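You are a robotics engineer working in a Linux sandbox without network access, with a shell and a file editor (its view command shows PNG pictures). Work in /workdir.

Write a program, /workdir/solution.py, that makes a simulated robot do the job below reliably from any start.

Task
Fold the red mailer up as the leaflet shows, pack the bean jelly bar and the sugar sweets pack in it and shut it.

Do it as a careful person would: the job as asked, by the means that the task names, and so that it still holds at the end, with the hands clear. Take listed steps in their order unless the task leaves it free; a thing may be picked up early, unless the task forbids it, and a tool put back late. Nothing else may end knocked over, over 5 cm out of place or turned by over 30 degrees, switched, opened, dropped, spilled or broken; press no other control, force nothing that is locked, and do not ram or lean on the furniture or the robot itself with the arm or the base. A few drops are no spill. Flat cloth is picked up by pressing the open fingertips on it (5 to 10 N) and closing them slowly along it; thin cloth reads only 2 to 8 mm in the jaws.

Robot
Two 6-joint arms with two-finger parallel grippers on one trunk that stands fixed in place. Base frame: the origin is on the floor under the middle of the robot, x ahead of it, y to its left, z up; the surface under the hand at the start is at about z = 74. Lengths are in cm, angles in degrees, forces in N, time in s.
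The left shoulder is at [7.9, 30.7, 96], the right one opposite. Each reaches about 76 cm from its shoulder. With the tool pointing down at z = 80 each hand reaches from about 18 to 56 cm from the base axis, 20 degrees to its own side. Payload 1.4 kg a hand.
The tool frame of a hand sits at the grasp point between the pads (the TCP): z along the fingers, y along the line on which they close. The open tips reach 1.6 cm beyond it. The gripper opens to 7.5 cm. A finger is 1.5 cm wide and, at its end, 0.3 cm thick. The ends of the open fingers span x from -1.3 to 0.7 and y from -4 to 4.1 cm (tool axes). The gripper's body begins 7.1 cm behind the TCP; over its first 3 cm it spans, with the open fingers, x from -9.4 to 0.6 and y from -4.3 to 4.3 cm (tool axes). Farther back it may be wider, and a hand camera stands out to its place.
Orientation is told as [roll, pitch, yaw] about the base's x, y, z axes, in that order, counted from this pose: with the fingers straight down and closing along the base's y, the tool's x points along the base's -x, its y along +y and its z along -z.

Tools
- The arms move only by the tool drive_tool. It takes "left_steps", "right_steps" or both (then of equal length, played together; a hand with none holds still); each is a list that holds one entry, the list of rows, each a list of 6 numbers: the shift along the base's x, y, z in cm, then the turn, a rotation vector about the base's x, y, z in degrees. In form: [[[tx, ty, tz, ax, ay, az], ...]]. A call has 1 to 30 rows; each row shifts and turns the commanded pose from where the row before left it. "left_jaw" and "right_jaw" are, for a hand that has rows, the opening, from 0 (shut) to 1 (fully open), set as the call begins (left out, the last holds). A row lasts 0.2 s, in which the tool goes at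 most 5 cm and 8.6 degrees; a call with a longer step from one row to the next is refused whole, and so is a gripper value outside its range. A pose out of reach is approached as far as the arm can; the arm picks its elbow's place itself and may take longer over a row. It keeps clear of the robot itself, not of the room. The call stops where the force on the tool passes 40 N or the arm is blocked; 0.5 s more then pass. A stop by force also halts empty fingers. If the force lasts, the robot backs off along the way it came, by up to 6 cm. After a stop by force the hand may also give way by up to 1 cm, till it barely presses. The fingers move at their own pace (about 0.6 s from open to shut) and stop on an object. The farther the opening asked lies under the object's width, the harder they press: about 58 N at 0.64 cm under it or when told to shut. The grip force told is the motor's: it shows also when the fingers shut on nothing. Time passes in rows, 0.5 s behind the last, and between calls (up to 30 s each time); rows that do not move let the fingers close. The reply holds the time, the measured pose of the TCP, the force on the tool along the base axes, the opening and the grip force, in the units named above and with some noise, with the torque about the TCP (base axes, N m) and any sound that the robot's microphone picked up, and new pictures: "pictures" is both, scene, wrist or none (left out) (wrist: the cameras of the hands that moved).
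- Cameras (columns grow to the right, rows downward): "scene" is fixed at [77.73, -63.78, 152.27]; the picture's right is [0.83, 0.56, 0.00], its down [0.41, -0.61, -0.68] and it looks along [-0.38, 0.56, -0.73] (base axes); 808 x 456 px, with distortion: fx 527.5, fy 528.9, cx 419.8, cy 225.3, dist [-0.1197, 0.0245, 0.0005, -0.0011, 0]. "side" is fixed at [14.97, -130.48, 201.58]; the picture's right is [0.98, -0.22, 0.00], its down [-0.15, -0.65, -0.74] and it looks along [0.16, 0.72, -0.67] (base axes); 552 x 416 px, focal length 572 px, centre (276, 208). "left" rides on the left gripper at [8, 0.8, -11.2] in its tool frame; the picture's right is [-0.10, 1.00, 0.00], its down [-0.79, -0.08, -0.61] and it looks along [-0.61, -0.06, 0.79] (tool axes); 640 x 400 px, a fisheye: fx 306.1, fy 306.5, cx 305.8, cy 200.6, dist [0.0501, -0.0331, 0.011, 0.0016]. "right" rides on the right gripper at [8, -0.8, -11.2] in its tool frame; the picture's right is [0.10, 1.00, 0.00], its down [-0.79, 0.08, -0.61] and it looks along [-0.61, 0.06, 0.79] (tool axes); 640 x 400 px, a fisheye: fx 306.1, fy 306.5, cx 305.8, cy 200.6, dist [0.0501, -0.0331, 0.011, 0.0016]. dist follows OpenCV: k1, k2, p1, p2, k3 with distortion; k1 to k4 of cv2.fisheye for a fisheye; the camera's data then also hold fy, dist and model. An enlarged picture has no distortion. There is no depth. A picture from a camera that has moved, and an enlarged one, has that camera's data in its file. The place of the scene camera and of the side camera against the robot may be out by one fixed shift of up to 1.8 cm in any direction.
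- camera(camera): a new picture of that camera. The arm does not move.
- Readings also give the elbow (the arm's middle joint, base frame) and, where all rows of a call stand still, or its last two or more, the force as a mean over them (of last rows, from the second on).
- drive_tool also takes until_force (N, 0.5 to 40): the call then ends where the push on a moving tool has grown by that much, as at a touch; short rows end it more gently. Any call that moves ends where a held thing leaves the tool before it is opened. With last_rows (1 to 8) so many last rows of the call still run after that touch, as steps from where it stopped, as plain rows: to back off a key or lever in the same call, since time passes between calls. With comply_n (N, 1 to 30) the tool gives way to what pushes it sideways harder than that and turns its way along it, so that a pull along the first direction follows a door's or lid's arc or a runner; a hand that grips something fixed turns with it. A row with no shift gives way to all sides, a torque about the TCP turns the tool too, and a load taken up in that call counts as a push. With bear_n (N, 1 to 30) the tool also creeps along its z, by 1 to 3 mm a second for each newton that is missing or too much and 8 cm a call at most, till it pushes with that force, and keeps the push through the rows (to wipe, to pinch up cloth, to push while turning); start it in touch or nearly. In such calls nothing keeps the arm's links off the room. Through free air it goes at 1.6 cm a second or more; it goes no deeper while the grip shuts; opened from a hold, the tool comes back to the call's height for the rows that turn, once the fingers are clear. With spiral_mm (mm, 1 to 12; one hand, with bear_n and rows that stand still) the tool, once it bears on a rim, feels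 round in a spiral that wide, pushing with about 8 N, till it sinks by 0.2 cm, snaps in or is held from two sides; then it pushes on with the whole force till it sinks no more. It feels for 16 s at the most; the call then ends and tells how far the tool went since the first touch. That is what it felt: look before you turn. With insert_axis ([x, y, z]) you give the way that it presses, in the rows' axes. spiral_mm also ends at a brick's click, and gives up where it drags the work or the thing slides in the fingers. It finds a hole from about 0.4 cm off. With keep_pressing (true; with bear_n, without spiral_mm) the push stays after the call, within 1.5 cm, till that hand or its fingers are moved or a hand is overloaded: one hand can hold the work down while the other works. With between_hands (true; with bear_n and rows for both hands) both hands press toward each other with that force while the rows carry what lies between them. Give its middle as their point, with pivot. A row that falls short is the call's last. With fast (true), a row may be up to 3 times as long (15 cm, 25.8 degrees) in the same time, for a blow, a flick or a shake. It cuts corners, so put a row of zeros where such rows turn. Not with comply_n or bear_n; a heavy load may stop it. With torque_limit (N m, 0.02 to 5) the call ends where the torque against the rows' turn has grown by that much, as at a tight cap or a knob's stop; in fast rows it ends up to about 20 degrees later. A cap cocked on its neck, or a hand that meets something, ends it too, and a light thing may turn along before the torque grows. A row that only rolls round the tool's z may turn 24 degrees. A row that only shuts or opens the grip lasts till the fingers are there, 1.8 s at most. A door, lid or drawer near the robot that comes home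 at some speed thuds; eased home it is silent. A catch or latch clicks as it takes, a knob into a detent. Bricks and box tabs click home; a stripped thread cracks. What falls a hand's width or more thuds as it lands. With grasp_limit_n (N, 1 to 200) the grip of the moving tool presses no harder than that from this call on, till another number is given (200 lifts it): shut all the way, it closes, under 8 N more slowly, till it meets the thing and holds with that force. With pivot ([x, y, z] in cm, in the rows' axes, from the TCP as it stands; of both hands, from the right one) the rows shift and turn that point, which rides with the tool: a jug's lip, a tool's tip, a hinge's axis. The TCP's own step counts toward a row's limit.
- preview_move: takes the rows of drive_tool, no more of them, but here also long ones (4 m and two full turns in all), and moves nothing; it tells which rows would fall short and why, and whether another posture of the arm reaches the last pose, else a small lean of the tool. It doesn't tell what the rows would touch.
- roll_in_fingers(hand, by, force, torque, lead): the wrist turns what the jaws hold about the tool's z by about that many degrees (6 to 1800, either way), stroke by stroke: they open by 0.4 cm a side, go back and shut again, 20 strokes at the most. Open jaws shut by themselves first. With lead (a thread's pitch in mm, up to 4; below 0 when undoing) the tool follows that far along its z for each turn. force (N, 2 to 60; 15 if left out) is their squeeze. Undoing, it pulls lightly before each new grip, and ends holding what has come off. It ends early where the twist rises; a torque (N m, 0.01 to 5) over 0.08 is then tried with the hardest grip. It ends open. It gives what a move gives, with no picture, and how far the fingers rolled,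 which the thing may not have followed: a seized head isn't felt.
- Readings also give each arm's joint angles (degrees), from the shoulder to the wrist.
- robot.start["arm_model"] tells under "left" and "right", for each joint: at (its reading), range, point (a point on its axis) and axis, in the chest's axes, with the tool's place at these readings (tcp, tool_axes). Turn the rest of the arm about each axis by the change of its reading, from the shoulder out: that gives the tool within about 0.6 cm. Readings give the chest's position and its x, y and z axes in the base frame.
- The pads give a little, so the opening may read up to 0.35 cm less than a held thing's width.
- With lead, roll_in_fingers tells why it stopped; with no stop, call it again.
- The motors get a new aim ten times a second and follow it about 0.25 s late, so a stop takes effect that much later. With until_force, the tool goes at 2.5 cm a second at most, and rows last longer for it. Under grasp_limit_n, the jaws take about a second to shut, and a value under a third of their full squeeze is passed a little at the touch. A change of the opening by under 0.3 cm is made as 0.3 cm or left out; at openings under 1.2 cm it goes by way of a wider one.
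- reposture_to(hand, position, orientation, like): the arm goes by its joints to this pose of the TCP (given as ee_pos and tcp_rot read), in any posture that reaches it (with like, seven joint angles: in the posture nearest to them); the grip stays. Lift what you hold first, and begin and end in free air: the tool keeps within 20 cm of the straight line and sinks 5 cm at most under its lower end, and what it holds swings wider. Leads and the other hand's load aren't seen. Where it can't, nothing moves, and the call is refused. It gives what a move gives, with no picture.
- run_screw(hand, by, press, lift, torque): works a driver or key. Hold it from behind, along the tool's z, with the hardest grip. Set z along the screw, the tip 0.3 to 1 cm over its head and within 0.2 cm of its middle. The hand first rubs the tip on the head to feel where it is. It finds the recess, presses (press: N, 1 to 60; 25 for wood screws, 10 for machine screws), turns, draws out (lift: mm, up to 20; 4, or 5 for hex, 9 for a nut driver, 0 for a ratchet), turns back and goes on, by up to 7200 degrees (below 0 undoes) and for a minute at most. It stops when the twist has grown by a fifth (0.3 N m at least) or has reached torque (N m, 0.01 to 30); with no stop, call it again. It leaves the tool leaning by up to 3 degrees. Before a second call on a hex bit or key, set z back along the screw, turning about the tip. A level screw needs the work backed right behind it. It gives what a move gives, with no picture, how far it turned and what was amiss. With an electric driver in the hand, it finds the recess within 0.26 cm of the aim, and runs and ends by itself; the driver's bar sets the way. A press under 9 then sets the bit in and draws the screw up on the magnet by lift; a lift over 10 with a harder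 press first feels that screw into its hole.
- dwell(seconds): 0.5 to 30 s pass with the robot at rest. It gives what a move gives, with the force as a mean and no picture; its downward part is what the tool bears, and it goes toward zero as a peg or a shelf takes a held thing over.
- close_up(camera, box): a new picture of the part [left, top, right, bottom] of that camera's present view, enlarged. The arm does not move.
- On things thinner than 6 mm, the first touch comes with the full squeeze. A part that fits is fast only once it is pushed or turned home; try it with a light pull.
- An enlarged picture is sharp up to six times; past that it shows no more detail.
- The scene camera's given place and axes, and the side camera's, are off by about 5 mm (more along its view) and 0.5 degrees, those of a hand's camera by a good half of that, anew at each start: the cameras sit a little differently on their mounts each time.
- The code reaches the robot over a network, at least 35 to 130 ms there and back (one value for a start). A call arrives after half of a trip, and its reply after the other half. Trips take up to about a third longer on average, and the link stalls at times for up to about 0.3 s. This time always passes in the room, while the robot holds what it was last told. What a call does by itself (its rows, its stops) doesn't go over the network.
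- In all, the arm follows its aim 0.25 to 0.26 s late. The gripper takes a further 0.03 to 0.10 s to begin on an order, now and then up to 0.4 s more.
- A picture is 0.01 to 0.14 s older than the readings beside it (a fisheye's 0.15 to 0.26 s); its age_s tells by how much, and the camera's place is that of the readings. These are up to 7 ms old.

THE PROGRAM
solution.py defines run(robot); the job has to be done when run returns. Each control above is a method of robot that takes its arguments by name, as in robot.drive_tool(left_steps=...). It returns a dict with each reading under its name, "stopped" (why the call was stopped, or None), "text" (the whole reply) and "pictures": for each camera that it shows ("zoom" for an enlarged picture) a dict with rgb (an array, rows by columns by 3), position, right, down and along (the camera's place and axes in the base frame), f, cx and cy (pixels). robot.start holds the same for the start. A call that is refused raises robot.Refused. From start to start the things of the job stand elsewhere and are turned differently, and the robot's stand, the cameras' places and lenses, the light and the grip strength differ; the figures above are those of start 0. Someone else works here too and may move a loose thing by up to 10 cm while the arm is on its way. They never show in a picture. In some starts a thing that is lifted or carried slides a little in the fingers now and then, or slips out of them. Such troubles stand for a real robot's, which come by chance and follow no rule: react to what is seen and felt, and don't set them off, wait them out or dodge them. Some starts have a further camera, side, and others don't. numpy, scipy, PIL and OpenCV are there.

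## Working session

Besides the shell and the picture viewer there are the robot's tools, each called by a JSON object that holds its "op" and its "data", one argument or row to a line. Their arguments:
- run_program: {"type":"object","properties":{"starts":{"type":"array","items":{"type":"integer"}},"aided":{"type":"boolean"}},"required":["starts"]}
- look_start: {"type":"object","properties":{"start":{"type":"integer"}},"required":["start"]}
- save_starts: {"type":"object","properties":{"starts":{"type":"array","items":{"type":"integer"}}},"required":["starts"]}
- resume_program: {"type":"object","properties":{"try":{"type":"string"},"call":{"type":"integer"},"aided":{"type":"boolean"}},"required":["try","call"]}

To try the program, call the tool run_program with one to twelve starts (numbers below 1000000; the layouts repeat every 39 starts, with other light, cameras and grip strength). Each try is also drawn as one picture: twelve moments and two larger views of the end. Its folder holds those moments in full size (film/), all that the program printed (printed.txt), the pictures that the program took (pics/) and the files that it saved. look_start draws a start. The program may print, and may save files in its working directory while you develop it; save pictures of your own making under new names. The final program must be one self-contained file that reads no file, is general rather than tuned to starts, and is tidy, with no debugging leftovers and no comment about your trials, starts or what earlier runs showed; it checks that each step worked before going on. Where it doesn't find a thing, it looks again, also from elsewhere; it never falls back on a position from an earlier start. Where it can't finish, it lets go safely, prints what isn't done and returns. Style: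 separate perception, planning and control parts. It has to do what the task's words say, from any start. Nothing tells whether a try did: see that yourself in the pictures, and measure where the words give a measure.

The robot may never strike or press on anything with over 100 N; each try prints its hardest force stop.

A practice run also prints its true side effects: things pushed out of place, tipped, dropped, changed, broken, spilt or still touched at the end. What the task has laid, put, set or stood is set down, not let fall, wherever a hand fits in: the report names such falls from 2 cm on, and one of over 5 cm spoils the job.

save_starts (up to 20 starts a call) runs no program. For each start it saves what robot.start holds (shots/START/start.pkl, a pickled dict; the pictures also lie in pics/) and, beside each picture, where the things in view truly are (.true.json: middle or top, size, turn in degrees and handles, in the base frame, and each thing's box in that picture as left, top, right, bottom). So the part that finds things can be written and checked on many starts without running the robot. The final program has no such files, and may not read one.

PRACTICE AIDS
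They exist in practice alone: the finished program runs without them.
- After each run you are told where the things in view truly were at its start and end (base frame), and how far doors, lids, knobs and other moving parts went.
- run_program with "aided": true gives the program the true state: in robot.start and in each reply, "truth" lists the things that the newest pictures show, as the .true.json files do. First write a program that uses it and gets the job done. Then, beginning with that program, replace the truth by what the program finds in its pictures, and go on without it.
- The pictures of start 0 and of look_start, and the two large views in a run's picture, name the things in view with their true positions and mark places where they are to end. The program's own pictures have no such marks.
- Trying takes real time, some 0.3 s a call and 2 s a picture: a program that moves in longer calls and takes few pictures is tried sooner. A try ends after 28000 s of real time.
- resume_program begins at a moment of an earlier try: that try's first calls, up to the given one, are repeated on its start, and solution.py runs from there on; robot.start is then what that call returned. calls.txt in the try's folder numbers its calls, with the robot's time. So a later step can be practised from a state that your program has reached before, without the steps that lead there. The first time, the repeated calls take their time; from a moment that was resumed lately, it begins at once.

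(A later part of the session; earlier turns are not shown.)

```bash
cd /workdir/dev; cat f_plan.py g_hands.py
```

```text
# ----------------------------------------------------------------------------
# Planning: the hands' routes for each fold. They are written for the right
# hand in the mailer's frame and mirrored for the left one. Moments are in N cm.
# ----------------------------------------------------------------------------
TABLE = 74.0
WANTED_ROOM = 2.5
OPENING = 7.5
GRASP = vec(0.0, 0.0, 0.0)
BALL, BALL_RADIUS = vec(0.0, 0.0, 1.15), 0.45
NOTHING = (0.0, 0.0, 0.0)
FRONTWARD = (0.0, -1.0, 0.0)
SPRING_BACK = 21.0
CREASE_SET = (0.0, 20.0, 34.0, 100.0, 170.0), (0.0, 5.0, 14.0, 54.0, 90.0)
YIELD = {"front": 44.0, "back": 44.0, "lid": 40.0, "tuck": 38.0, "side": 28.0, "wing": 25.0, "ear": 12.0}
OTHER = {"left": "right", "right": "left"}
TAG = {"left": "L", "right": "R"}


class Goal:
    """A true pose of the tool, and the force and moment that a point of the tool is to give there."""

    def __init__(self, pose, force=NOTHING, point=TIP, moment=NOTHING):
        self.pose, self.point = pose, point
        self.force, self.moment = np.asarray(force, float), np.asarray(moment, float)

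    def shifted(self, shift):
        return Goal(frame(None, shift) @ self.pose, point=self.point)

    def drawn_back(self, distance):
        return self.shifted(-distance * self.pose[:3, 2])

    def giving(self, force=NOTHING, moment=NOTHING, point=None):
        return Goal(self.pose, force, self.point if point is None else point, moment)


class Stage:
    """The frame of the mailer or of one of its panels, with x towards one hand's own side."""

    def __init__(self, pose, side):
        self.sign = -MIRROR[side]
        self.axes, self.origin = pose[:3, :3] * [self.sign, 1.0, 1.0], pose[:3, 3]

    def goal(self, place, along, camera, point=TIP, force=NOTHING):
        """The goal that brings a point of the tool to a place, with its fingers and its camera in given directions."""
        R = tool_axes(self.axes @ along, self.axes @ camera)
        point = point * [1.0, self.sign, 1.0]
        return Goal(frame(R, self.origin + self.axes @ place - R @ point), self.axes @ force, point)


def parked(side):
    m = MIRROR[side]
    return Goal(frame(rotvec(-20.0 * m * EZ) @ TOOL_DOWN, vec(30.0, 32.0 * m, 97.0)))


class Room:
    """What one arm has to keep clear of: the table, the mailer, other things, the trunk and the other arm."""

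    def __init__(self, estimate, side, gap, other, obstacles):
        self.side, self.gap, self.other, self.obstacles = side, gap, other, obstacles
        self.estimate, self.frames = estimate, estimate.frames()

    def at(self, tool):
        balls = robot_balls(self.side, tool, self.gap)
        return min(card_gap(balls, self.frames, PANELS), trunk_gap(balls), ball_gap(balls, self.other),
                   np.min(balls[:, 2] - balls[:, 3]) - TABLE, backward(self.side, tool)[1] / 2 + 1.0,
                   *(box_gap(balls, low, high) for low, high in self.obstacles))

    def shortfall(self, poses, worst):
        """By how much a way along joint paths comes nearer to things than is wanted, or than its ends are."""
        q = [backward(self.side, pose)[0] for pose in poses]
        path = [forward(self.side, a + (b - a) * s)[0] for a, b in zip(q, q[1:])
                for s in np.linspace(0, 1, 3 + int(np.abs(b - a).max() / 5))]
        ends = [(self.at(pose), pose[:3, 3]) for pose in (poses[0], poses[-1])]
        short = 0.0
        for tool in path:
            wanted = min(WANTED_ROOM, *(room + 0.25 * np.linalg.norm(tool[:3, 3] - p) for room, p in ends))
            short = max(short, wanted - self.at(tool))
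            if short >= worst:
                break
        return short

    def way(self, start, goal):
        random = np.random.default_rng(0)
        best, least = [], self.shortfall([start, goal.pose], np.inf)
        for attempt in range(150):
            if least < 0.2 + 0.005 * attempt:
                break
            shares = [random.uniform(0.2, 0.8)] if attempt % 3 == 0 else random.uniform((0, 0.6), (0.4, 1))
            vias = []
            for share in shares:
                via = blend(blend(start, goal.pose, share), parked(self.side).pose, random.uniform(0, 1) ** 2)
                shift = random.normal((0.0, MIRROR[self.side], 1.5), 1.0) * (1.5 + attempt / 40)
                vias.append(frame(None, shift) @ via)
            short = self.shortfall([start, *vias, goal.pose], least)
            if short < least:
                best, least = vias, short
        return [Goal(via) for via in best] + [goal]


def lid_down_pose(pose, angle):
    """The mailer's pose when its floor is turned up by an angle about the back crease."""
    back = PANELS["back"]
    return pose @ turn_about(back.point, -back.axis * angle)


def hold_on_back_wall(pose, side):
    return Stage(pose, side).goal((4.0, 12.0, CARD), (-0.8, -0.68, -1.0), (1.0, -0.14, 0.0))


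def hold_on_floor(pose, side, spot=(4.5, -0.5), lean=(-0.2, 0.33)):
    return Stage(pose, side).goal((*spot, CARD), (*lean, -1.0), FRONTWARD)


class Flap:
    """A flap that is taken up by its free edge with the outer pad of the open hand."""

    def __init__(self, stage, hinge, outward, length, strength, camera):
        self.stage, self.hinge, self.outward, self.camera = stage, vec(*hinge), outward, camera
        self.length, self.load = length, strength / length

    def goal(self, angle, lean, depth=0.0, inward=0.0, upward=0.0, short=0.0):
        """The pad on the edge with its tip a depth below it, or the tip on the face once the flap is steep."""
        along = -sind(lean) * self.outward - cosd(lean) * EZ
        radial = cosd(angle) * self.outward + sind(angle) * EZ
        place = self.hinge + self.length * radial + depth * (along if angle + lean < 90 else -radial)
        pad = TIP + EY * OPENING / 2 * np.sign(np.cross(along, self.camera) @ self.outward)
        return self.stage.goal(place + short * self.outward, along, self.camera, pad,
                               upward * EZ - inward * self.outward)

    def bent(self, angle, rest):
        return self.load * np.clip((angle - rest) / SPRING_BACK, 0.0, 1.0) + 0.3

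    def friction_lift(self, squeeze, top=36.0):
        """Press on the table, slide against the flat edge and take it up, pushing along the card all the way."""
        route = [self.goal(0, 8, upward=-6, short=1.2), self.goal(0, 8, 0, 2, -6), self.goal(0, 8, 0, squeeze + 1, -5)]
        for a in np.linspace(0.0, top, 8):
            across = self.bent(a, 0.0)
            route.append(self.goal(a, 8, 0, squeeze * cosd(a) + across * sind(a), across * cosd(a) - squeeze * sind(a)))
        return route

    def scoop(self, rest, top):
        """Set the tip under a raised edge and push the flap up to an angle."""
        depth = float(np.clip(self.length * sind(rest) - 0.2, 0.0, 1.8))

        def lean(a):
            return np.interp(a, (25.0, 70.0), (15.0, 45.0))
        route = [self.goal(rest, lean(rest), depth, short=3.0), self.goal(rest, lean(rest), depth)]
        for a in np.linspace(rest, top, 2 + int((top - rest) / 9))[1:]:
            slope = max(lean(a), 90.0 - a) if a + lean(a) < 90 else 90.0 - a
            push = self.bent(a, rest) * self.length / (self.length - depth)
            route.append(self.goal(a, lean(a), np.interp(a, (35.0, 55.0), (depth, 1.8)), push * cosd(slope) + 1.0 * (a < 45),
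                                   push * sind(slope)))
        return route


def floor_flap(pose, side):
    return Flap(Stage(pose, side), (2.6, HALF_DEPTH, 0.0), -EY, HALF_DEPTH + LID_Y, YIELD["back"], -EX)


def side_flap(pose, side):
    return Flap(Stage(pose, side), (HALF_WIDTH, -1.0, 0.0), EX, INNER_END - HALF_WIDTH, YIELD["side"], FRONTWARD)


def front_grip(frames, side):
    return Stage(frames["front"], side).goal((3.2, -10.9, CARD / 2), EY, EX, GRASP)


def front_swing(pose, side, floor, front, loaded=True):
    """The grip on the front wall, with the floor at an angle on the back crease and the front crease bent."""
    frames = panel_frames(lid_down_pose(pose, floor), {"front": front})
    goal = front_grip(frames, side)
    foot = apply(inverse(goal.pose) @ pose, PANELS["back"].point)
    bearing = YIELD["front"] / (2 * HALF_DEPTH * cosd(floor)) if loaded else 0.0
    return goal.giving(-bearing * EZ, point=foot)


def set_after(angle):
    """The angle that a crease springs back to from a bend."""
    return float(np.interp(angle, *CREASE_SET))


def strain(angle, rest):
    """The share of its yield moment that a crease gives at an angle."""
    bend = max(float(np.interp(rest, *CREASE_SET[::-1])), rest + 20.0)
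    return float(np.clip((angle - rest) / (bend - rest), 0.0, 1.0))


def seen_from(side, angles):
    """Hinge angles as the right hand's plans name them."""
    swap = {"L": "R", "R": "L"} if side == "left" else {}
    return {name[:-1] + swap.get(name[-1], name[-1]): angle for name, angle in angles.items()}


def attitude(keys, at):
    """Directions of the fingers and of the camera between keys of (value, lean in x, lean in y, camera's bearing)."""
    keys = np.array(keys, float)
    x, y, bearing = (np.interp(at, keys[:, 0], keys[:, k]) for k in (1, 2, 3))
    return vec(x, y, -1.0), vec(sind(bearing), -cosd(bearing), 0.0)


class Push:
    """The shut fingertips take a flap round its crease, pressing on a spot of its outer face."""

    def __init__(self, hinge, spot, strength, keys):
        self.hinge, self.spot, self.keys = hinge, vec(*spot, 0.0), keys
        panel = PANELS[hinge]
        self.force = strength / np.linalg.norm(np.cross(self.spot - panel.point, panel.axis))

    def goal(self, pose, side, angles, angle, load=0.0):
        flap = panel_frames(np.eye(4), {**seen_from(side, angles), self.hinge: angle})[self.hinge]
        along, camera = attitude(self.keys, angle)
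        overhang = np.tan(np.arcsin(np.clip(-unit(along) @ flap[:3, 2], 0.0, 0.7)))
        place = apply(flap, self.spot - (BALL_RADIUS + 2.3 * overhang) * EZ)
        return Stage(pose, side).goal(place, along, camera, BALL, load * self.force * flap[:3, 2])


EAR_PUSH = {
    "front": Push("front_earR", (14.9, -9.8), YIELD["ear"],
                  [(-15, -0.1, 0.35, -62), (70, -0.7, 0.31, -48), (156, -1.04, -0.05, -55)]),
    "back": Push("back_earR", (14.9, 9.8), YIELD["ear"],
                 [(-15, -0.9, -0.07, -33), (70, -1.0, 0.1, -62), (156, -1.0, 0.65, -80)])}


def roll_over(pose, side, outer, bend, load=0.0, gap=OPENING):
    """The open hand's inner fingertip on the inner wall, which is bent over the top of the outer one."""
    wall = panel_frames(np.eye(4), {"outerR": outer, "rimR": bend / 2, "innerR": bend / 2})["innerR"]
    lean = np.interp(outer + bend, (60.0, 130.0, 180.0, 225.0), (45.0, 40.0, 25.0, 8.0))
    way = wall[:3, 2] if outer + bend < 180.0 else -EZ / max(-wall[2, 2], 0.6)
    lever = 4.9 + WALL * np.clip((92.0 - outer) / 10.0, 0.0, 1.0)
    return Stage(pose, side).goal(apply(wall, (INNER_X + 4.3, -1.0, -0.2)), (-sind(lean), 0.3, -cosd(lean)), FRONTWARD,
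                                  vec(0.0, gap / 2 + 0.15, 1.4), load * YIELD["side"] / lever * way)


def straddle(pose, side, gap, height=3.0):
    """The hand astride a side wall, its outer finger on the outer wall."""
    return Stage(pose, side).goal((HALF_WIDTH + 0.15 - gap / 2, -1.0, height), (0.0, 0.3, -1.0), FRONTWARD)


# ----------------------------------------------------------------------------
# Control: moves to true poses, with a lead for the force to push with and for the joints' friction
# ----------------------------------------------------------------------------
JOINT_FRICTION = vec(0.2, 0.65, 0.3, 0.35, 0.35, 0.3)


class Hands:
    def __init__(self, robot, estimate):
        self.robot, self.estimate, self.reply = robot, estimate, robot.start
        self.sent, self.rest, self.lead, self.slip = {}, {}, {}, {}
        self.clicks = 0
        for side in SIDES:
            self.anchor(side)

    def anchor(self, side):
        self.sent[side] = read_pose(self.reply, side)
        self.rest[side] = backward(side, self.sent[side])[0]
        self.lead[side], self.slip[side] = np.zeros(6), np.zeros(6)

    def joints(self, side):
        return backward(side, read_pose(self.reply, side))[0]

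    def pose(self, side):
        return self.estimate.tool(side, self.joints(side))

    def aim(self, side):
        return self.estimate.tool(side, self.rest[side])

    def gap(self, side):
        return self.reply[side + "_finger_gap"]

    def balls(self, side):
        return robot_balls(side, self.pose(side), self.gap(side))

    def pushing(self, side, point=TIP):
        """The force that a point of the tool pushes with, reckoned from how far the joints trail their aim."""
        q = self.joints(side)
        trail = backward(side, self.sent[side])[0] - q - self.slip[side]
        per_newton = np.column_stack([joint_lead(side, q, axis, point) for axis in np.eye(3)])
        return np.linalg.lstsq(per_newton / JOINT_FRICTION[:, None], trail / JOINT_FRICTION, rcond=None)[0]

    def move(self, routes, step=1.0, jaws=None, by_joints=False, hold=0, **options):
        """Move each hand through its goals, all in step; returns why it was stopped, or None."""
        routes = {side: route if isinstance(route, list) else [route] for side, route in routes.items()}
        states = {side: [(self.rest[side], self.lead[side], self.slip[side])] for side in routes}
        for leg in zip(*routes.values()):
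            ways = {side: self.way(side, states[side][-1], goal, by_joints) for side, goal in zip(routes, leg)}
            count = max(self.rows_needed(side, way, step) for side, way in ways.items())
            for side, way in ways.items():
                for k in range(count):
                    q, lead = way((k + 1) / count)
                    before, _, slip = states[side][-1]
                    states[side].append((q, lead, np.clip(slip + 2.0 * (q - before), -JOINT_FRICTION, JOINT_FRICTION)))
        return self.send({side: rows[1:] + rows[-1:] * hold for side, rows in states.items()}, jaws or {}, options)

    def way(self, side, state, goal, by_joints):
        q0, lead0, _ = state
        q1 = self.estimate.joints_for(side, goal.pose)[0]
        lead1 = joint_lead(side, q1, goal.force, goal.point, goal.moment)
        start = self.estimate.tool(side, q0)

        def at(s):
            q = q0 + (q1 - q0) * s if by_joints else self.estimate.joints_for(side, blend(start, goal.pose, s))[0]
            return q, lead0 + (lead1 - lead0) * s
        return at

    @staticmethod
    def rows_needed(side, way, step):
        poses = [forward(side, sum(way(s)))[0] for s in np.linspace(0, 1, 7)]
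        rows = np.array([row_between(a, b) for a, b in zip(poses, poses[1:])])
        turn = min(6.5, 4.0 * step)
        need = max(np.linalg.norm(rows[:, :3], axis=1).max() / step, np.linalg.norm(rows[:, 3:], axis=1).max() / turn)
        return max(1, int(np.ceil(6 * need - 0.01)))

    def send(self, states, jaws, options):
        poses = {side: [forward(side, sum(state))[0] for state in rows] for side, rows in states.items()}
        total = len(next(iter(states.values())))
        for begin in range(0, total, 30):
            end = min(begin + 30, total)
            call = dict(options)
            for side in states:
                chain = [self.sent[side]] + poses[side][begin:end]
                call[side + "_steps"] = [[row_between(a, b).tolist() for a, b in zip(chain, chain[1:])]]
                if side in jaws:
                    call[side + "_jaw"] = float(np.clip(jaws[side] / OPENING, 0.0, 1.0))
                self.sent[side] = chain[-1]
                self.rest[side], self.lead[side], self.slip[side] = states[side][end - 1]
            self.reply = self.robot.drive_tool(**call)
            self.clicks += "click" in self.reply["text"]
            trouble = self.reply["stopped"] or ("out of reach" in self.reply["text"] and "out of reach")
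            if trouble:
                for side in states:
                    self.anchor(side)
                return trouble
        return None

    def behind(self, side, goal):
        """The newtons that a push lacks, told by how far its point trails the goal."""
        way, q = unit(goal.force), self.joints(side)
        eased = forward(side, q + joint_lead(side, q, way, goal.point))[0]
        give = way @ (apply(eased, goal.point) - apply(forward(side, q)[0], goal.point))
        return float(way @ (apply(goal.pose, goal.point) - apply(self.pose(side), goal.point)) / give)

    def push(self, side, route, spare, extra=0.0, step=1.0):
        """Push through goals one at a time, mending the planned force by up to some newtons as the card answers."""
        for goal in route:
            extra = float(np.clip(extra, -np.linalg.norm(goal.force), spare))
            trouble = self.move({side: goal.giving(goal.force + extra * unit(goal.force))}, step)
            if trouble:
                return None
            extra += 0.6 * self.behind(side, goal)
        return extra

    def travel(self, side, goal, gap=None, obstacles=()):
        """Go through free air to a goal, round whatever is in the way."""
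        gap = self.gap(side) if gap is None else gap
        room = Room(self.estimate, side, max(gap, self.gap(side)), self.balls(OTHER[side]), obstacles)
        return self.move({side: room.way(self.aim(side), goal)}, step=4.0, by_joints=True, jaws={side: gap})

    def wait(self, sides, rows=2, jaws=None, **options):
        states = {side: [(self.rest[side], self.lead[side], self.slip[side])] * rows for side in sides}
        return self.send(states, jaws or {}, options)

    def grip(self, side, opening, force=200):
        return self.wait([side], 3, {side: opening}, grasp_limit_n=force)

    def settle(self, *sides, tries=2):
        """Take out what friction or a load has left of the way."""
        for _ in range(tries):
            off = [side for side in sides
                   if np.linalg.norm(apply(self.pose(side), TIP) - apply(self.aim(side), TIP)) > 0.15]
            if not off:
                return
            for side in off:
                self.slip[side] = self.slip[side] + np.clip(self.rest[side] - self.joints(side), -1.0, 1.0)
            self.wait(off)


def row_between(a, b):
    return np.r_[b[:3, 3] - a[:3, 3], turn_of(b[:3, :3] @ a[:3, :3].T)]
```

```bash
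cd /workdir/dev; cat t_dev.py x5.py x6.py x7.py x8.py mk.sh chk.py mont.py; cat ../tmp/dry.py
```

```text
# dev-only helpers
import pickle, os
LOG = open('log.txt', 'a')
def log(*a):
    def f(x):
        if isinstance(x, np.ndarray): return np.round(x, 2).tolist()
        if isinstance(x, (float, np.floating)): return round(float(x), 2)
        if isinstance(x, dict): return ' '.join(f'{k}={f(v)}' for k, v in x.items())
        if isinstance(x, (list, tuple)): return [f(v) for v in x]
        return x
    print(*[f(x) for x in a], file=LOG, flush=True)
TRUE_NAMES = {'inner wall': 'inner', 'front ear': 'front_ear', 'back ear': 'back_ear', 'wall top': 'rim', 'outer wall': 'outer', 'front wall': 'front', 'back wall': 'back', 'lid': 'lid', 'lid wing': 'wing', 'tuck flap': 'tuck'}
def short(n):
    w = n.split()[2:]; tag = {'left': 'L', 'right': 'R'}.get(w[0], '')
    return TRUE_NAMES[' '.join(w[1:] if tag else w)] + tag
class Spy:
    """wraps the robot: counts calls, notes truth and stops"""
    def __init__(self, robot):
        self.r = robot; self.start = robot.start; self.Refused = robot.Refused; self.n = 0; self.T = {}; self.fresh = {}; self.note(robot.start); self.last = robot.start; self.meta = []
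    def note(self, r):
        for t in r.get('truth', []) or []:
            if r.get('pictures') or t['name'] not in self.T: self.T[t['name']] = t; self.fresh[t['name']] = self.n
    def __getattr__(self, name):
        def call(**kw):
            r = getattr(self.r, name)(**kw); self.n += 1; self.note(r)
            if 'left_ee_pos' in r: self.last = r
            for line in r.get('text', '').split('\n'):
                if line.strip() and not line.startswith(('t:', 'left_', 'right_', 'chest', 'truth')) and name not in ('camera', 'close_up', 'preview_move') and 'joints allow' not in line: log(f'  [{self.n}]', line[:220])
            for k, p in (r.get('pictures') or {}).items():
                self.meta.append(dict(n=self.n, key=k, camera=kw.get('camera', k), data={a: b for a, b in p.items() if a != 'rgb'}, reply={a: b for a, b in self.last.items() if a not in ('pictures', 'text', 'truth')}, truth=dict(self.T), fresh=dict(self.fresh)))
                pickle.dump(self.meta, open('meta.pkl', 'wb'))
            return r
        return call
def true_angles(T):
    return {short(n): t['now'] for n, t in T.items() if 'now' in t and n.startswith('red mailer')}
PIVOT_Y = {'back_ear': 9.86, 'front_ear': -9.86, 'wing': 19.35}
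def true_pose(T, fresh=None, angles=None):
    F = panel_frames(np.eye(4), angles or true_angles(T)); A, B = [], []; newest = max(fresh.values()) if fresh else 0
    for n, t in T.items():
        if 'now' in t and (not fresh or fresh[n] == newest) and short(n)[:5] in ('front', 'back', 'outer'):
            p = PANELS[short(n)]; c = p.point + EY * PIVOT_Y.get(p.name[:-1], 0)
            for d in (-5, 5): A.append(apply(F[p.name], c + d * p.axis)); B.append(vec(*t['pivot']) + d * vec(*t['axis']))
    if len(A) < 4: m = T['red mailer']; return flat_pose(*m['centre'][:2], 74.0, m['yaw'])
    A, B = np.array(A), np.array(B); R = Rotation.align_vectors(B - B.mean(0), A - A.mean(0))[0].as_matrix()
    P = frame(R, B.mean(0) - R @ A.mean(0))
    return flat_pose(P[0, 3], P[1, 3], 74.0, heading(R[:, 0])) if R[2, 2] > cosd(1.5) else P
def describe(P): return [P[0, 3], P[1, 3], P[2, 3], heading(P[:3, 0]) + 90, np.degrees(np.arccos(min(1, P[2, 2])))]

def facing(yaw=0, lean=0, lean_dir=0):
    return rotvec(-lean * vec(-sind(lean_dir), cosd(lean_dir), 0)) @ rotvec(EZ * yaw) @ TOOL_DOWN

class Dev:
    def __init__(self, robot, saved=None):
        self.robot = Spy(robot); self.est = Estimate(); self.hands = Hands(self.robot, self.est)
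        if saved:
            S = pickle.load(open(saved, 'rb')); self.est.__dict__.update(S['est']); self.hands.__dict__.update(S['hands'])
            self.robot.T, self.robot.fresh, self.robot.n = S['T'], S['fresh'], S['n']; self.fixed = {c: Picture(p) for c, p in S['pics'].items()}; self.pics = S['pics']
            return
        self.est.pose = true_pose(self.robot.T); self.est.loosen(.05, .5)
        self.pics = {c: p for c, p in robot.start['pictures'].items() if c in ('scene', 'side')}
        self.fixed = {c: Picture(p) for c, p in self.pics.items()}
        self.est.fit([View(c, robot.start['pictures'][c], robot.start) for c in self.fixed])
    def save(self, tag):
        self.hands.wait(SIDES, 1)
        pickle.dump(dict(est=self.est.__dict__, hands={k: v for k, v in self.hands.__dict__.items() if k not in ('robot', 'estimate', 'reply')}, T=self.robot.T, fresh=self.robot.fresh, n=self.robot.n, pics=self.pics), open(tag + '.pkl', 'wb'))
        log('SAVED', tag, 'call', self.robot.n)
    def view(self, c):
        return View(c, self.robot.camera(camera=c)['pictures'][c], self.hands.reply)
    def zoom(self, local, size, cam='scene'):
        pic = self.fixed[cam]; centre = apply(self.est.pose, local)
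        u = pic.project(centre); w = size * pic.focal[0] / np.linalg.norm(pic.pose[:3, 3] - centre); h = w * pic.height / pic.width
        b = [max(0, u[0] - w / 2), max(0, u[1] - h / 2), min(pic.width, u[0] + w / 2), min(pic.height, u[1] + h / 2)]
        return View(cam, self.robot.close_up(camera=cam, box=[int(v) for v in b])['pictures']['zoom'], self.hands.reply)
    def rep(self, tag, cam=None, local=(0, 2, 7), size=62):
        self.zoom(local, size, cam or self.cam)
        if getattr(self.robot.r, 'fake', 0) is True: return
        R = self.robot; before = dict(self.est.angles)
        self.est.angles.update(true_angles({n: t for n, t in R.T.items() if R.fresh[n] == R.n}))
        self.est.pose = true_pose(R.T, R.fresh, self.est.angles)
        stale = [k for k in self.watch if k not in true_angles({n: t for n, t in R.T.items() if R.fresh[n] == R.n})]
        if stale: tag += f' (unseen {stale})'
        log(f'[{R.n}] {tag}:', np.round(describe(self.est.pose), 1), {k: v for k, v in self.est.angles.items() if abs(v - getattr(self, 'told', {}).get(k, 0)) > 1.4})
        self.told = {k: v if abs(v - getattr(self, 'told', {}).get(k, 0)) > 1.4 else getattr(self, 'told', {}).get(k, 0) for k, v in self.est.angles.items()}
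    cam = 'scene'; watch = ('front', 'back')
    def where(self, side, point=TIP, M=None):
        M = self.est.pose if M is None else M
        return apply(inverse(M), apply(self.hands.pose(side), point)), self.hands.pushing(side, point) @ M[:3, :3]
    def park(self, *sides):
        for s in sides: self.hands.travel(s, parked(s))
    def calibrate(self):
        self.park(*SIDES)
        for s in SIDES:
            m = MIRROR[s]
            for p, yaw, lean, ld in (((28, 14, 90), -30, 0, 0), ((35, 8, 87), -100, 20, -90), ((42, 10, 88), -75, 35, -10), ((38, 2, 86), 20, 30, -60), ((30, 5, 85), 30, 10, 60), ((30, 20, 86), -40, 25, -120)):
                G = frame(facing(yaw * m, lean, ld * m), vec(p[0], p[1] * m, p[2]))
                self.hands.move({s: Goal(G)}, step=4, by_joints=True, hold=2)
                self.est.fit([self.view(s)])
            self.park(s)
    def approach(self, side, goal, gap, way=None):
        """come in from above and outside, and stop just short of a goal"""
        way = way or [goal.shifted([0, 0, 9]), goal.shifted([0, 0, .7])]
        self.hands.travel(side, way[0], gap)
        self.hands.move({side: way[1:]}, step=2, hold=1); self.hands.settle(side)
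    def press(self, side, goal, force=22):
        self.approach(side, goal, 0.0, [goal.drawn_back(4).shifted(.7 * EZ), goal.shifted(.7 * EZ)])
        self.hands.move({side: [goal, goal.giving(-force * EZ)]}, step=.8, hold=1)
    def leave(self, side, *shifts):
        g = Goal(self.hands.aim(side)); route = [g, g.shifted(.7 * EZ)]
        for s in shifts or (-4 * g.pose[:3, 2],): route.append(route[-1].shifted(s))
        self.hands.move({side: route}, step=2); self.park(side)
    def drag(self, target):
        h = self.hands
        for _ in range(4):
            P = self.est.pose; turn = wrap(heading(target[:3, 0]) - heading(P[:3, 0])); shift = target[:3, 3] - P[:3, 3]
            if abs(turn) < 5 and np.linalg.norm(shift) < 1.5: return
            turn = np.clip(turn + np.clip(2 * turn, -7, 7), -60, 60)
            def spots(u): return {s: P[:3, 3] + u * shift + 11.3 * MIRROR[s] * (rotvec(EZ * turn * (u - .5)) @ EY) + CARD * EZ for s in SIDES}
            def goals(u, down, pull):
                return {s: Stage(flat_pose(*spots(u)[s], -90), s).goal(NOTHING, (-.3, .1, -1), (.8, -.6, 0)).giving(pull * unit(spots(u + .01)[s] - spots(u)[s]) - down * EZ) for s in SIDES}
            G = goals(0, 0, 0)
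            h.move({s: G[s].shifted([0, 0, 8]) for s in SIDES}, step=4, by_joints=True, jaws=dict.fromkeys(SIDES, 0.0))
            h.move({s: G[s].shifted([0, 0, .7]) for s in SIDES}, step=2, hold=1); h.settle(*SIDES)
            legs = [G, goals(0, 5, 0)] + [goals(u, 5, 2.4) for u in np.linspace(0, 1, 7)]
            h.move({s: [g[s] for g in legs] for s in SIDES}, step=1.2, hold=2)
            if 0: log('  lag', [(apply(h.aim(s), TIP) - apply(h.pose(s), TIP)) for s in SIDES], [h.pushing(s) for s in SIDES])
            h.move({s: [Goal(h.pose(s), -5 * EZ), Goal(h.pose(s)), Goal(h.pose(s)).shifted([0, 0, 8])] for s in SIDES}, step=2)
            self.est.pose = flat_pose(*(P[:3, 3] + shift), heading(P[:3, 0]) + turn); self.rep('dragged')
    def fold(self, push, s, top, wait=3, steps=(), spare=3):
        h, est = self.hands, self.est; M = est.pose; name = seen_from(s, {push.hinge: 0}).popitem()[0]; A = dict(est.angles); rest = A[name]
        G = push.goal(M, s, A, rest - 15); self.watch = (name,)
        self.approach(s, G, 0.0, [G.drawn_back(6), G])
        a0 = rest; e = 0
        for t in (*steps, top):
            route = [push.goal(M, s, A, a, .02 + .8 * strain(a, rest)) for a in np.linspace(a0, t, 2 + int((t - a0) / 18))]
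            e = h.push(s, route + route[-1:], spare, e)
            if e is None: log('STOP'); e = 0
            est.angles[name] = a0 = t; self.rep(f'{name} at {t}'); log('    ', self.where(s, BALL, M), e)
        end = set_after(top)
        h.move({s: [push.goal(M, s, A, a, .6 * strain(a, end)) for a in np.linspace(top, end - 20, 7)[1:]]}, step=1.5, hold=1); est.angles[name] = end
        h.move({s: Goal(h.aim(s)).drawn_back(6)}, step=2); self.rep(f'{name} free')
SAVED = None if os.getcwd().endswith('tmp') else '/workdir/runs/019_start0/flat.pkl'
def back_fold(d, cx=35):
    h, est = d.hands, d.est; s = 'right'
    d.drag(flat_pose(cx, -11, 74, -55)); d.park(*SIDES)
    M = est.pose
    d.press('left', hold_on_back_wall(M, 'left')); d.rep('held'); M = est.pose
    flap = floor_flap(M, s)
    def predict(a): est.pose = lid_down_pose(M, a); est.angles['back'] = a
    for squeeze in (6.5, 8):
        route = flap.friction_lift(squeeze)
        d.approach(s, route[0], 7.5)
        h.move({s: route[:3]}, step=.5, hold=1)
        h.move({s: route[3:]}, step=.6, hold=1)
        h.move({s: [flap.goal(26, 8, 0, 4, 0), flap.goal(16, 8, 0, short=2)]}, step=1, hold=1); predict(7); d.rep('free')
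        if est.angles['back'] > 3: break
        h.move({s: route[0].shifted([0, 0, 8])}, step=1)
    else: return False
    route = flap.scoop(est.angles['back'], 120)
    h.move({s: route[0]}, step=1.5); h.move({s: route[1:]}, step=1.0, hold=2)
    def steep(a, share, load=1.):
        n = vec(0, sind(a), cosd(a)); radial = vec(0, -cosd(a), sind(a)); F = 2.5 * load * (n - share * radial)
        return flap.goal(a, 42, 1.8, F[1], F[2])
    h.move({s: steep(120, 1)}, hold=2); predict(120); d.rep('120')
    g = Goal(h.aim('left')); h.move({'left': [g, g.shifted([0, 0, .6])]}, step=1, hold=1)
    d.leave('left', M[:3, :3] @ vec(-5, 5, 2))
    h.move({s: [steep(a, np.tan(np.radians(165 - a))) for a in (128, 136, 144, 150)]}, step=1.2, hold=4); predict(140); d.rep('deep')
    h.move({s: [steep(a, min(1, np.tan(np.radians(165 - a))), strain(a, 88)) for a in np.arange(140, 65, -10)]}, step=1.5, hold=1); predict(90)
    d.leave(s, M[:3, :3] @ vec(0, -2, 5)); d.rep('free'); d.save('up'); return True
def front_fold(d):
    h, est = d.hands, d.est; s = 'right'
    a0 = describe(est.pose)[4]; M = lid_down_pose(est.pose, -a0); M = flat_pose(M[0, 3], M[1, 3], 74, heading(M[:3, 0]))
    G = front_grip(est.frames(), s)
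    d.approach(s, G, 4.5, [G.drawn_back(5), G]); h.grip(s, 0, 40); d.rep('gripped'); log('  gap', h.gap(s))
    if h.gap(s) < 0.0: return
    N = flat_pose(40, 0, 74, -115)
    route = [front_swing(frame(None, .6 * EZ) @ blend(M, N, u), s, a0 + (52 - a0) * u, 0, False) for u in (0, .25, .5, .75, 1)]
    h.move({s: route}, step=2, hold=1); est.pose = lid_down_pose(N, 52); d.rep('turned')
    route = [front_swing(N, s, 52, 0, False)] + [front_swing(N, s, 52 * (1 - u), 90 * u + 10) for u in (.1, .25, .5, .75, 1)]
    h.move({s: route}, step=1.2, hold=2); est.pose = N; est.angles['front'] = 100; d.rep('front 100')
    K = flat_pose(40, 0, 74, -90)
    route = [front_swing(blend(N, K, u), s, 0, 100 - 45 * u).giving(-3.3 * (1 - u) * EZ) for u in (0, .5, 1)]
    h.move({s: route}, step=1.5, hold=2); est.pose = K; est.angles['front'] = 55; d.rep('front 55')
    h.grip(s, 3); h.move({s: Goal(h.aim(s)).drawn_back(4)}, step=2); h.move({s: Goal(h.aim(s)).shifted([4, -6, 6])}, step=2); d.park(s); d.rep('walls'); d.save('walls')
    hold = hold_on_floor(est.pose, 'left', (1.5, 1.7), (-.2, .64)); d.press('left', hold); d.rep('held')
    d.fold(FRONT_PUSH, s, 142, hold, steps=(100,)); d.park(s); d.leave('left'); d.save('front')
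def run(robot):
    d = Dev(robot, '/workdir/runs/024_start0/up.pkl'); d.est.angles['back'] = 78; d.rep('start', 'side'); front_fold(d)
def front_fold(d):
    h, est = d.hands, d.est; s = 'right'
    M = flat_pose(34.2, -10.5, 74, -58.9); est.pose = lid_down_pose(M, 82); est.angles.update(back=77, lid=6)
    G = front_grip(est.frames(), s)
    d.approach(s, G, 4.5, [G.drawn_back(5), G]); h.grip(s, 0, 40)
    N = flat_pose(36, 0, 74, -145); K = flat_pose(39, 0, 74, -90); M = frame(None, vec(-2, 0, 0)) @ M
    route = [front_swing(frame(None, .4 * EZ) @ M, s, a, 0, False) for a in (80, 66, 52)] + [front_swing(M, s, 52 * (1 - u), 80 * u + 10) for u in (.1, .25, .5, .75, 1)]
    route += [front_swing(blend(M, N, u), s, 0, 90) for u in (.25, .5, .75, 1)]
    h.move({s: route}, step=1.3, hold=1); est.pose = N; est.angles['front'] = 90; est.angles['back'] = 61; d.rep('turned')
    h.move({s: [front_swing(N, s, -1, a) for a in (105, 120, 132, 143)]}, step=1.2, hold=8); est.angles['front'] = 138; d.rep('deep')
    route = [front_swing(N, s, 0, a).giving(-3.3 * strain(a, 78) * EZ) for a in (125, 110, 95, 85)] + [front_swing(blend(N, K, u), s, 0, 85).giving(-.5 * EZ) for u in (.25, .5, .75, 1)] + [front_swing(K, s, 0, 80, False)]
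    h.move({s: route}, step=1.5, hold=2); est.pose = K; est.angles['front'] = 80; d.rep('back')
    h.grip(s, 3); h.move({s: Goal(h.aim(s)).drawn_back(5)}, step=2); d.park(s); d.rep('walls'); d.save('walls')
def ears(d, s):
    hold = hold_on_floor(d.est.pose, OTHER[s]); d.press(OTHER[s], hold); d.rep('held')
    for wall in ('front', 'back'): d.fold(EAR_PUSH[wall], s, 155, steps=(80,))
    d.park(s); return hold
def run(robot):
    d = Dev(robot, '/workdir/runs/024_start0/up.pkl'); front_fold(d)
    ears(d, 'right'); d.leave('left'); ears(d, 'left'); d.leave('right'); d.save('ears')
def side_up(d, s):
    h, est = d.hands, d.est; T = TAG[s]; d.watch = ('outer' + T, 'rim' + T, 'inner' + T)
    d.press(OTHER[s], hold_on_floor(est.pose, OTHER[s])); d.rep('held'); M = est.pose
    flap = side_flap(M, s)
    for squeeze in (6.5, 8):
        route = flap.friction_lift(squeeze)
        d.approach(s, route[0], 7.5)
        h.move({s: route[:3]}, step=.5, hold=1)
        h.move({s: route[3:]}, step=.6, hold=1)
        h.move({s: [flap.goal(26, 8, 0, 4, 0), flap.goal(16, 8, 0, short=2)]}, step=1, hold=1); est.angles['outer' + T] = 12; d.rep('free')
        edge = apply(panel_frames(np.eye(4), seen_from(s, est.angles))['innerR'], (INNER_END, 0, 0)); rest = heading([edge[0] - HALF_WIDTH, edge[2]])
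        if rest > 4: break
        h.move({s: route[0].shifted([0, 0, 8])}, step=1)
    else: return False
    route = flap.scoop(rest, 100)
    h.move({s: route[0]}, step=1.5); h.move({s: route[1:]}, step=1.0, hold=2); d.rep('scooped')
    h.move({s: [flap.goal(a, 45, 1.8) for a in (80, 65, 50, 40)] + [flap.goal(40, 45, 1.8).drawn_back(6)]}, step=1.5); est.angles['outer' + T] = 48; d.rep('free'); d.save('side' + T)
    return True
def roll(d, s):
    h, est = d.hands, d.est; T = TAG[s]; M = est.pose; a0 = est.angles['outer' + T]; d.watch = ('outer' + T, 'rim' + T, 'inner' + T)
    b0 = est.angles['rim' + T] + est.angles['inner' + T]; G = roll_over(M, s, a0 - 12, b0); d.approach(s, G, 7.5, [G.drawn_back(4), G])
    e = 0
    for arc in (((a0, b0, .1), (65, b0 + 6, .4), (80, b0 + 12, .8), (91, b0 + 18, .8)), ((92, max(b0 + 25, 45), .8), (92, 60, .8), (92, 75, .8), (92, 90, .8)), ((92, 105, .8), (92, 118, .8), (92, 130, .8))):
        route = [roll_over(M, s, *a) for a in arc]; e = h.push(s, route, 5, e); d.rep(f'roll {arc[-1]}', local=(0, 0, 5), size=45); log('    ', d.where(s, route[-1].point, M), e)
        if e is None: return
    d.save('rolled' + T)
    for gap in (6, 4.5, 3, 2, 1.0):
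        h.move({s: straddle(M, s, gap, 3.6).giving(-4 * EZ)}, jaws={s: gap}, step=1, hold=1, grasp_limit_n=25); d.rep(f'gap {gap}', local=(0, 0, 5), size=45); log('    ', h.gap(s), d.where(s, GRASP, M))
    d.save('squeezed' + T)
def run(robot):
    d = Dev(robot, '/workdir/runs/028_start0/ears.pkl')
    if side_up(d, 'right'): roll(d, 'right')
def run(robot):
    d = Dev(robot, '/workdir/runs/024_start0/up.pkl'); h, est = d.hands, d.est; s = 'right'; d.watch = ('front',)
    M = flat_pose(34.2, -10.5, 74, -58.9); est.pose = lid_down_pose(M, 82); est.angles.update(back=77, lid=6)
    G = front_grip(est.frames(), s)
    d.approach(s, G, 4.5, [G.drawn_back(5), G]); h.grip(s, 0, 58)
    N = flat_pose(36, 0, 74, -145); M = frame(None, vec(-2, 0, 0)) @ M
    route = [front_swing(frame(None, .4 * EZ) @ M, s, a, 0, False) for a in (80, 66, 52)] + [front_swing(M, s, 52 * (1 - u), 80 * u + 10) for u in (.1, .25, .5, .75, 1)]
    route += [front_swing(blend(M, N, u), s, 0, 90) for u in (.25, .5, .75, 1)]
    h.move({s: route}, step=1.3, hold=1); est.pose = N
    def deep(k=1, top=143): h.move({s: [front_swing(N, s, -1, a).giving(-3.3 * (k if a > 135 else 1) * EZ) for a in (105, 120, 132, top)]}, step=1.5, hold=3)
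    def measure(tag):
        h.move({s: [front_swing(N, s, 0, a).giving(-3.3 * strain(a, 85) * EZ) for a in (125, 110, 95, 88)]}, step=1.5, hold=1)
        h.grip(s, 5); h.wait([s], 5); d.rep(tag); log(est.angles['front']); h.grip(s, 0, 58)
    deep(); d.rep('deep')
    for _ in range(4): d.robot.dwell(seconds=30)
    d.rep('held'); measure('after 120 s')
    for _ in range(4):
        deep(); h.move({s: [front_swing(N, s, 0, a).giving(-3.3 * strain(a, 85) * EZ) for a in (125, 110, 95)]}, step=1.5)
    deep(); measure('after cycles')
    deep(4, 150); d.rep('forced'); log(est.angles['front']); measure('after force')
#!/bin/bash
cd /workdir/dev; cat a_base.py b_kin.py c_model.py d_shape.py e_track.py f_plan.py g_hands.py t_dev.py "$@" > ../solution.py; python3 -m py_compile ../solution.py
exec(open('/workdir/dev/lib.py').read())
for _f in ['f_plan','g_hands']: exec(compile(open(f'/workdir/dev/{_f}.py').read(),_f,'exec'))
from scipy.optimize import minimize
NF=len(FINGER_BALLS)
def mpose(x,y,h): return flat_pose(x,y,74,h-90)
def measure(tools,frames,touch={},grip={}):
    """tools: side->(pose,gap); touch: side->panels that tips may touch; grip: side->panels between the fingers"""
    out={};B={}
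    for s,(T,g) in tools.items():
        b=B[s]=robot_balls(s,T,g);k=s[0]
        out[k+'slack']=(backward(s,T)[1]/8,'')
        out[k+'trunk']=(trunk_gap(b)-1.5,'')
        tips=np.zeros(len(b),bool);tips[[0,1,2,NF,NF+1,NF+2]]=True
        fing=np.zeros(len(b),bool);fing[:2*NF]=True
        depth=np.ones(len(b));depth[:2*NF]=np.tile(np.clip((1.6-FINGER_BALLS[:,2])/8,.3,1),2)
        out[k+'table']=(np.min(((b[:,2]-b[:,3]-74)/depth)[~tips]),'')
        best=(99,'')
        for n in PANELS:
            use=~fing if n in grip.get(s,()) else ~tips if n in touch.get(s,()) else np.ones(len(b),bool)
            local=apply(inverse(frames[n]),b[use,:3])
            d=(np.hypot(np.maximum(beyond_panel(n,local),0),local[:,2]-CARD/2)-b[use,3]-CARD/2)/depth[use]
            if d.min()<best[0]: best=(d.min(),f'{n}:{np.flatnonzero(use)[d.argmin()]}')
        out[k+'card']=best
    if len(B)==2: out['hands']=(ball_gap(B['left'],B['right'])/2,'')
    return out
def worst(ms):
    return {k:min(((m[k][0],m[k][1],i) for i,m in enumerate(ms) if k in m)) for k in {k for m in ms for k in m}}
def show(tag,ms):
    w=worst(ms);print(tag,' '.join(f'{k}={v[0]:.1f}'+(f'({v[1]}@{v[2]})' if v[0]<2 else '') for k,v in sorted(w.items()) if v[0]<6))
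def score(ms):
    v=np.array([x[0] for m in ms for x in m.values()]);return -np.log(np.sum(np.exp(-2.5*np.minimum(v,8))))/2.5
def opt(f,x0,scale,n=300):
    x0=np.array(x0,float);scale=np.array(scale,float)
    r=minimize(lambda u:-score(f(x0+u*scale))+.01*u@u,np.zeros(len(x0)),method='Nelder-Mead',options=dict(maxfev=n,initial_simplex=np.vstack([np.zeros(len(x0)),np.eye(len(x0))])))
    x=x0+r.x*scale;print('opt',x,round(-r.fun,2));return x
def rolled(along,roll): return vec(sind(roll),-cosd(roll),0)
import sys,glob
from PIL import Image,ImageDraw
# mont.py run pattern cols width [from to]
R=sys.argv[1]
if R=='last': R=sorted(glob.glob('/workdir/runs/*'))[-1]
fs=sorted(glob.glob(f'{R}/{sys.argv[2]}'));c=int(sys.argv[3]);w=int(sys.argv[4])
if len(sys.argv)>5: fs=fs[int(sys.argv[5]):int(sys.argv[6])]
ims=[Image.open(f).convert('RGB') for f in fs];h=max(int(i.height*w/i.width) for i in ims)
M=Image.new('RGB',(c*w,h*((len(ims)+c-1)//c)))
for k,(f,i) in enumerate(zip(fs,ims)):
    i=i.resize((w,int(i.height*w/i.width)),Image.LANCZOS);d=ImageDraw.Draw(i);n=f.split('/')[-1][:-4];d.rectangle((0,0,7*len(n)+4,13),fill='black');d.text((2,1),n,fill='yellow');M.paste(i,((k%c)*w,(k//c)*h))
M.save('/workdir/tmp/a.png')
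# dry run of solution.py against a fake robot that follows its commands (catches crashes, shows the clearances)
import sys,os,pickle,glob,json,gc
os.chdir('/workdir/tmp'); open('log.txt','w').close()
exec(compile(open('/workdir/solution.py').read(),'solution','exec'))
class Fake:
    fake=True
    class Refused(Exception): pass
    def __init__(s,n):
        s.start=pickle.load(open(f'/workdir/shots/{n}/start.pkl','rb'));T={};s.n=0;s.est=None
        for f in glob.glob(f'/workdir/shots/{n}/pics/*.true.json'):
            for t in json.load(open(f))['things']: T[t['name']]=t
        s.start['truth']=list(T.values());s.P={x:read_pose(s.start,x) for x in SIDES};s.g={x:7.5 for x in SIDES};s.rows=0
    def reply(s,**k):
        r=dict(stopped=None,text='',t=0,**k);s.n+=1
        for x in SIDES:
            r[x+'_ee_pos']=s.P[x][:3,3];r[x+'_tcp_rot']=Rotation.from_matrix(s.P[x][:3,:3]@TOOL_DOWN.T).as_euler('xyz',degrees=True)
            r[x+'_joint angles']=np.insert(backward(x,s.P[x])[0],2,0);r[x+'_finger_gap']=s.g[x]
        return r
    def drive_tool(s,**k):
        H=sys._getframe(2).f_locals['self'];est=H.estimate;bad={}
        if s.n==0: s.P={x:s.P[x] for x in SIDES}
        n=max(len(k.get(x+'_steps',[[]])[0]) for x in SIDES);s.rows+=n
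        for x in SIDES:
            if x+'_jaw' in k: s.g[x]=7.5*k[x+'_jaw']
        F=est.frames();free=not any(np.any(H.lead[x]) for x in SIDES if x+'_steps' in k)
        for i in range(n):
            B={}
            for x in SIDES:
                if x+'_steps' in k:
                    row=k[x+'_steps'][0][i]
                    assert np.linalg.norm(row[:3])<5 and np.linalg.norm(row[3:])<8.6,row
                    s.P[x]=frame(rotvec(row[3:])@s.P[x][:3,:3],s.P[x][:3,3]+row[:3])
                B[x]=robot_balls(x,est.tool(x,backward(x,s.P[x])[0]) if x+'_steps' in k else H.aim(x),s.g[x])
                if x+'_steps' in k:
                    m={'slack':backward(x,s.P[x])[1]/4,'trunk':trunk_gap(B[x])}
                    if free: m['card']=card_gap(B[x][FINGERS.stop:],F,PANELS)
                    for a,v in m.items(): bad[x[0]+a]=min(v,bad.get(x[0]+a,9))
            bad['hands']=min(bad.get('hands',9),ball_gap(B['left'],B['right'])/2)
        bad={a:round(v,1) for a,v in bad.items() if v<1.2}
        if bad:
            f=sys._getframe(3);w=[]
            while f and f.f_code.co_name!='<module>': w.append(f'{f.f_code.co_name}:{f.f_lineno}');f=f.f_back
            print(s.n,bad,w[:4])
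        for x in SIDES:
            if x+'_steps' in k and not np.any(H.lead[x]): pass
        r=s.reply()
        for x in SIDES:
            T=forward(x,H.rest[x])[0];r[x+'_ee_pos']=T[:3,3];r[x+'_tcp_rot']=Rotation.from_matrix(T[:3,:3]@TOOL_DOWN.T).as_euler('xyz',degrees=True)
        return r
    def dwell(s,**k): return s.reply()
    def pic(s,c):
        p=dict(s.start['pictures'][c]);p['rgb']=p['rgb']*0
        if c in SIDES:
            C=s.P[c]@inverse(read_pose(s.start,c))@Picture(p).pose;p.update(right=C[:3,0],down=C[:3,1],along=C[:3,2],position=C[:3,3])
        return p
    def camera(s,camera): return s.reply(pictures={camera:s.pic(camera)})
    def close_up(s,camera,box): return s.reply(pictures={'zoom':s.pic(camera)})
_D=Dev.__init__
def _init(self,robot,saved=None):
    _D(self,robot,saved)
    if saved:
        for x in SIDES: robot.P[x]=self.hands.sent[x]
        self.hands.reply=robot.reply()
Dev.__init__=_init
if len(sys.argv)>2: exec(sys.argv[2])
fk=Fake(int(sys.argv[1]));run(fk);print('calls',fk.n,'rows',fk.rows)
```

```bash
cd /workdir; ls tmp | head -80; ls runs/030_start0 runs/030_start0/pics | head -60; cat runs/030_start0/log.txt | tail -40
```

```text
a.png
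c1.py
c2.py
cal.py
cal2.py
dry.py
ears.pkl
flat.pkl
fr.py
front.pkl
geo.py
grip.py
kin.py
log.txt
m0.png
m1.png
meta.pkl
obs.pkl
outline.py
p1.py
p2.py
q.py
rect.png
rect.py
rolledR.pkl
sideR.pkl
squeezedR.pkl
stiff.py
stiff2.py
stiff3.py
swung.pkl
t1.py
t2.py
t3.py
t4.py
t5.py
tab.py
top.py
up.pkl
walls.pkl
runs/030_start0:
calls.txt
film
film.png
log.txt
meta.pkl
pics
printed.txt
rolledR.pkl
sideR.pkl
solution.py
squeezedR.pkl

runs/030_start0/pics:
266_zoom.json
266_zoom.png
273_zoom.json
273_zoom.png
282_zoom.json
282_zoom.png
285_zoom.json
285_zoom.png
287_zoom.json
287_zoom.png
297_zoom.json
297_zoom.png
302_zoom.json
302_zoom.png
306_zoom.json
306_zoom.png
309_zoom.json
309_zoom.png
311_zoom.json
311_zoom.png
313_zoom.json
313_zoom.png
315_zoom.json
315_zoom.png
317_zoom.json
317_zoom.png
[224] held (unseen ['rimR', 'innerR']): [38.9, -0.4, 74.0, -0.5, 0.0] front=66.1 back=59.0 lid=5.8 front_earR=83.5 back_earR=82.3 front_earL=82.9 back_earL=85.5
[230] free: [38.9, -0.4, 74.0, -0.5, 0.0] rimR=7.8 innerR=-1.6
[238] free: [38.9, -0.4, 74.0, -0.5, 0.0] outerR=1.5 rimR=19.1 innerR=0.9
[241] scooped: [38.9, -0.4, 74.0, -0.5, 0.0] front_earR=87.2 back_earR=88.9 outerR=84.9 rimR=32.8 innerR=6.8
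[243] free: [38.9, -0.4, 74.0, -0.5, 0.0] front_earR=83.5 back_earR=82.4 outerR=40.5 rimR=19.8 innerR=1.4
SAVED sideR call 244
[252] roll (91, 39.2, 0.8): [38.9, -0.4, 74.0, -0.5, 0.0] front_earR=100.1 back_earR=101.3 outerR=92.8 rimR=32.0 innerR=6.9
     [[7.95, -1.31, 10.27], [-2.51, 0.03, -2.08]] -0.84
[257] roll (92, 90, 0.8): [38.9, -0.4, 74.0, -0.5, 0.0] front=67.7 back=62.9 front_earR=139.2 back_earR=130.0 outerR=103.7 rimR=40.4 innerR=27.5
     [[5.39, -1.19, 7.65], [-0.52, 0.75, -6.5]] 0.01
[261] roll (92, 130, 0.8): [38.9, -0.4, 74.0, -0.6, 0.0] front=64.0 back=65.6 front_earR=148.0 back_earR=148.1 outerR=108.3 rimR=46.6 innerR=33.6
     [[4.9, -1.13, 6.28], [-1.63, 2.3, -21.51]] 8.94
SAVED rolledR call 262
[264] gap 6: [38.9, -0.4, 74.0, -0.5, 0.0] back=64.0 front_earR=151.0 back_earR=150.7
     5.94 [[7.63, -1.61, 7.47], [-0.64, 2.73, -17.51]]
[266] gap 4.5: [38.9, -0.4, 74.0, -0.6, 0.0] rimR=48.1
     4.72 [[7.29, -1.46, 7.4], [1.26, 2.3, -12.37]]
[268] gap 3: [38.9, -0.4, 74.0, -0.5, 0.0] rimR=45.0 innerR=37.3
     4.05 [[7.59, -1.39, 7.46], [2.02, 2.51, -12.79]]
[270] gap 2: [38.9, -0.4, 74.0, -0.5, 0.0] 
     3.54 [[7.83, -1.35, 7.6], [2.29, 2.65, -13.1]]
[272] gap 1.0: [38.9, -0.4, 74.0, -0.5, 0.0] 
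     2.78 [[8.17, -1.27, 7.78], [2.14, 2.88, -14.71]]
SAVED squeezedR call 273
```

View /workdir/start0/pics/000_scene.png

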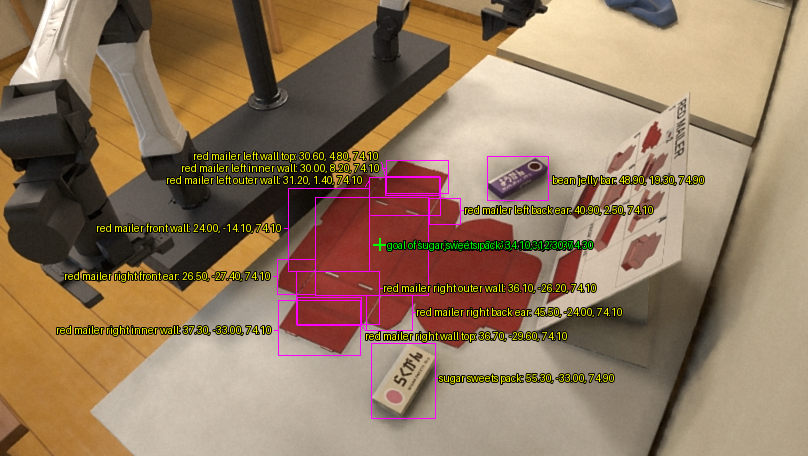

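```bash
cd /workdir; python3 dev/mont.py runs/030_start0 'pics/*zoom.png' 3 520 3 9
```

```text
(no output)
```

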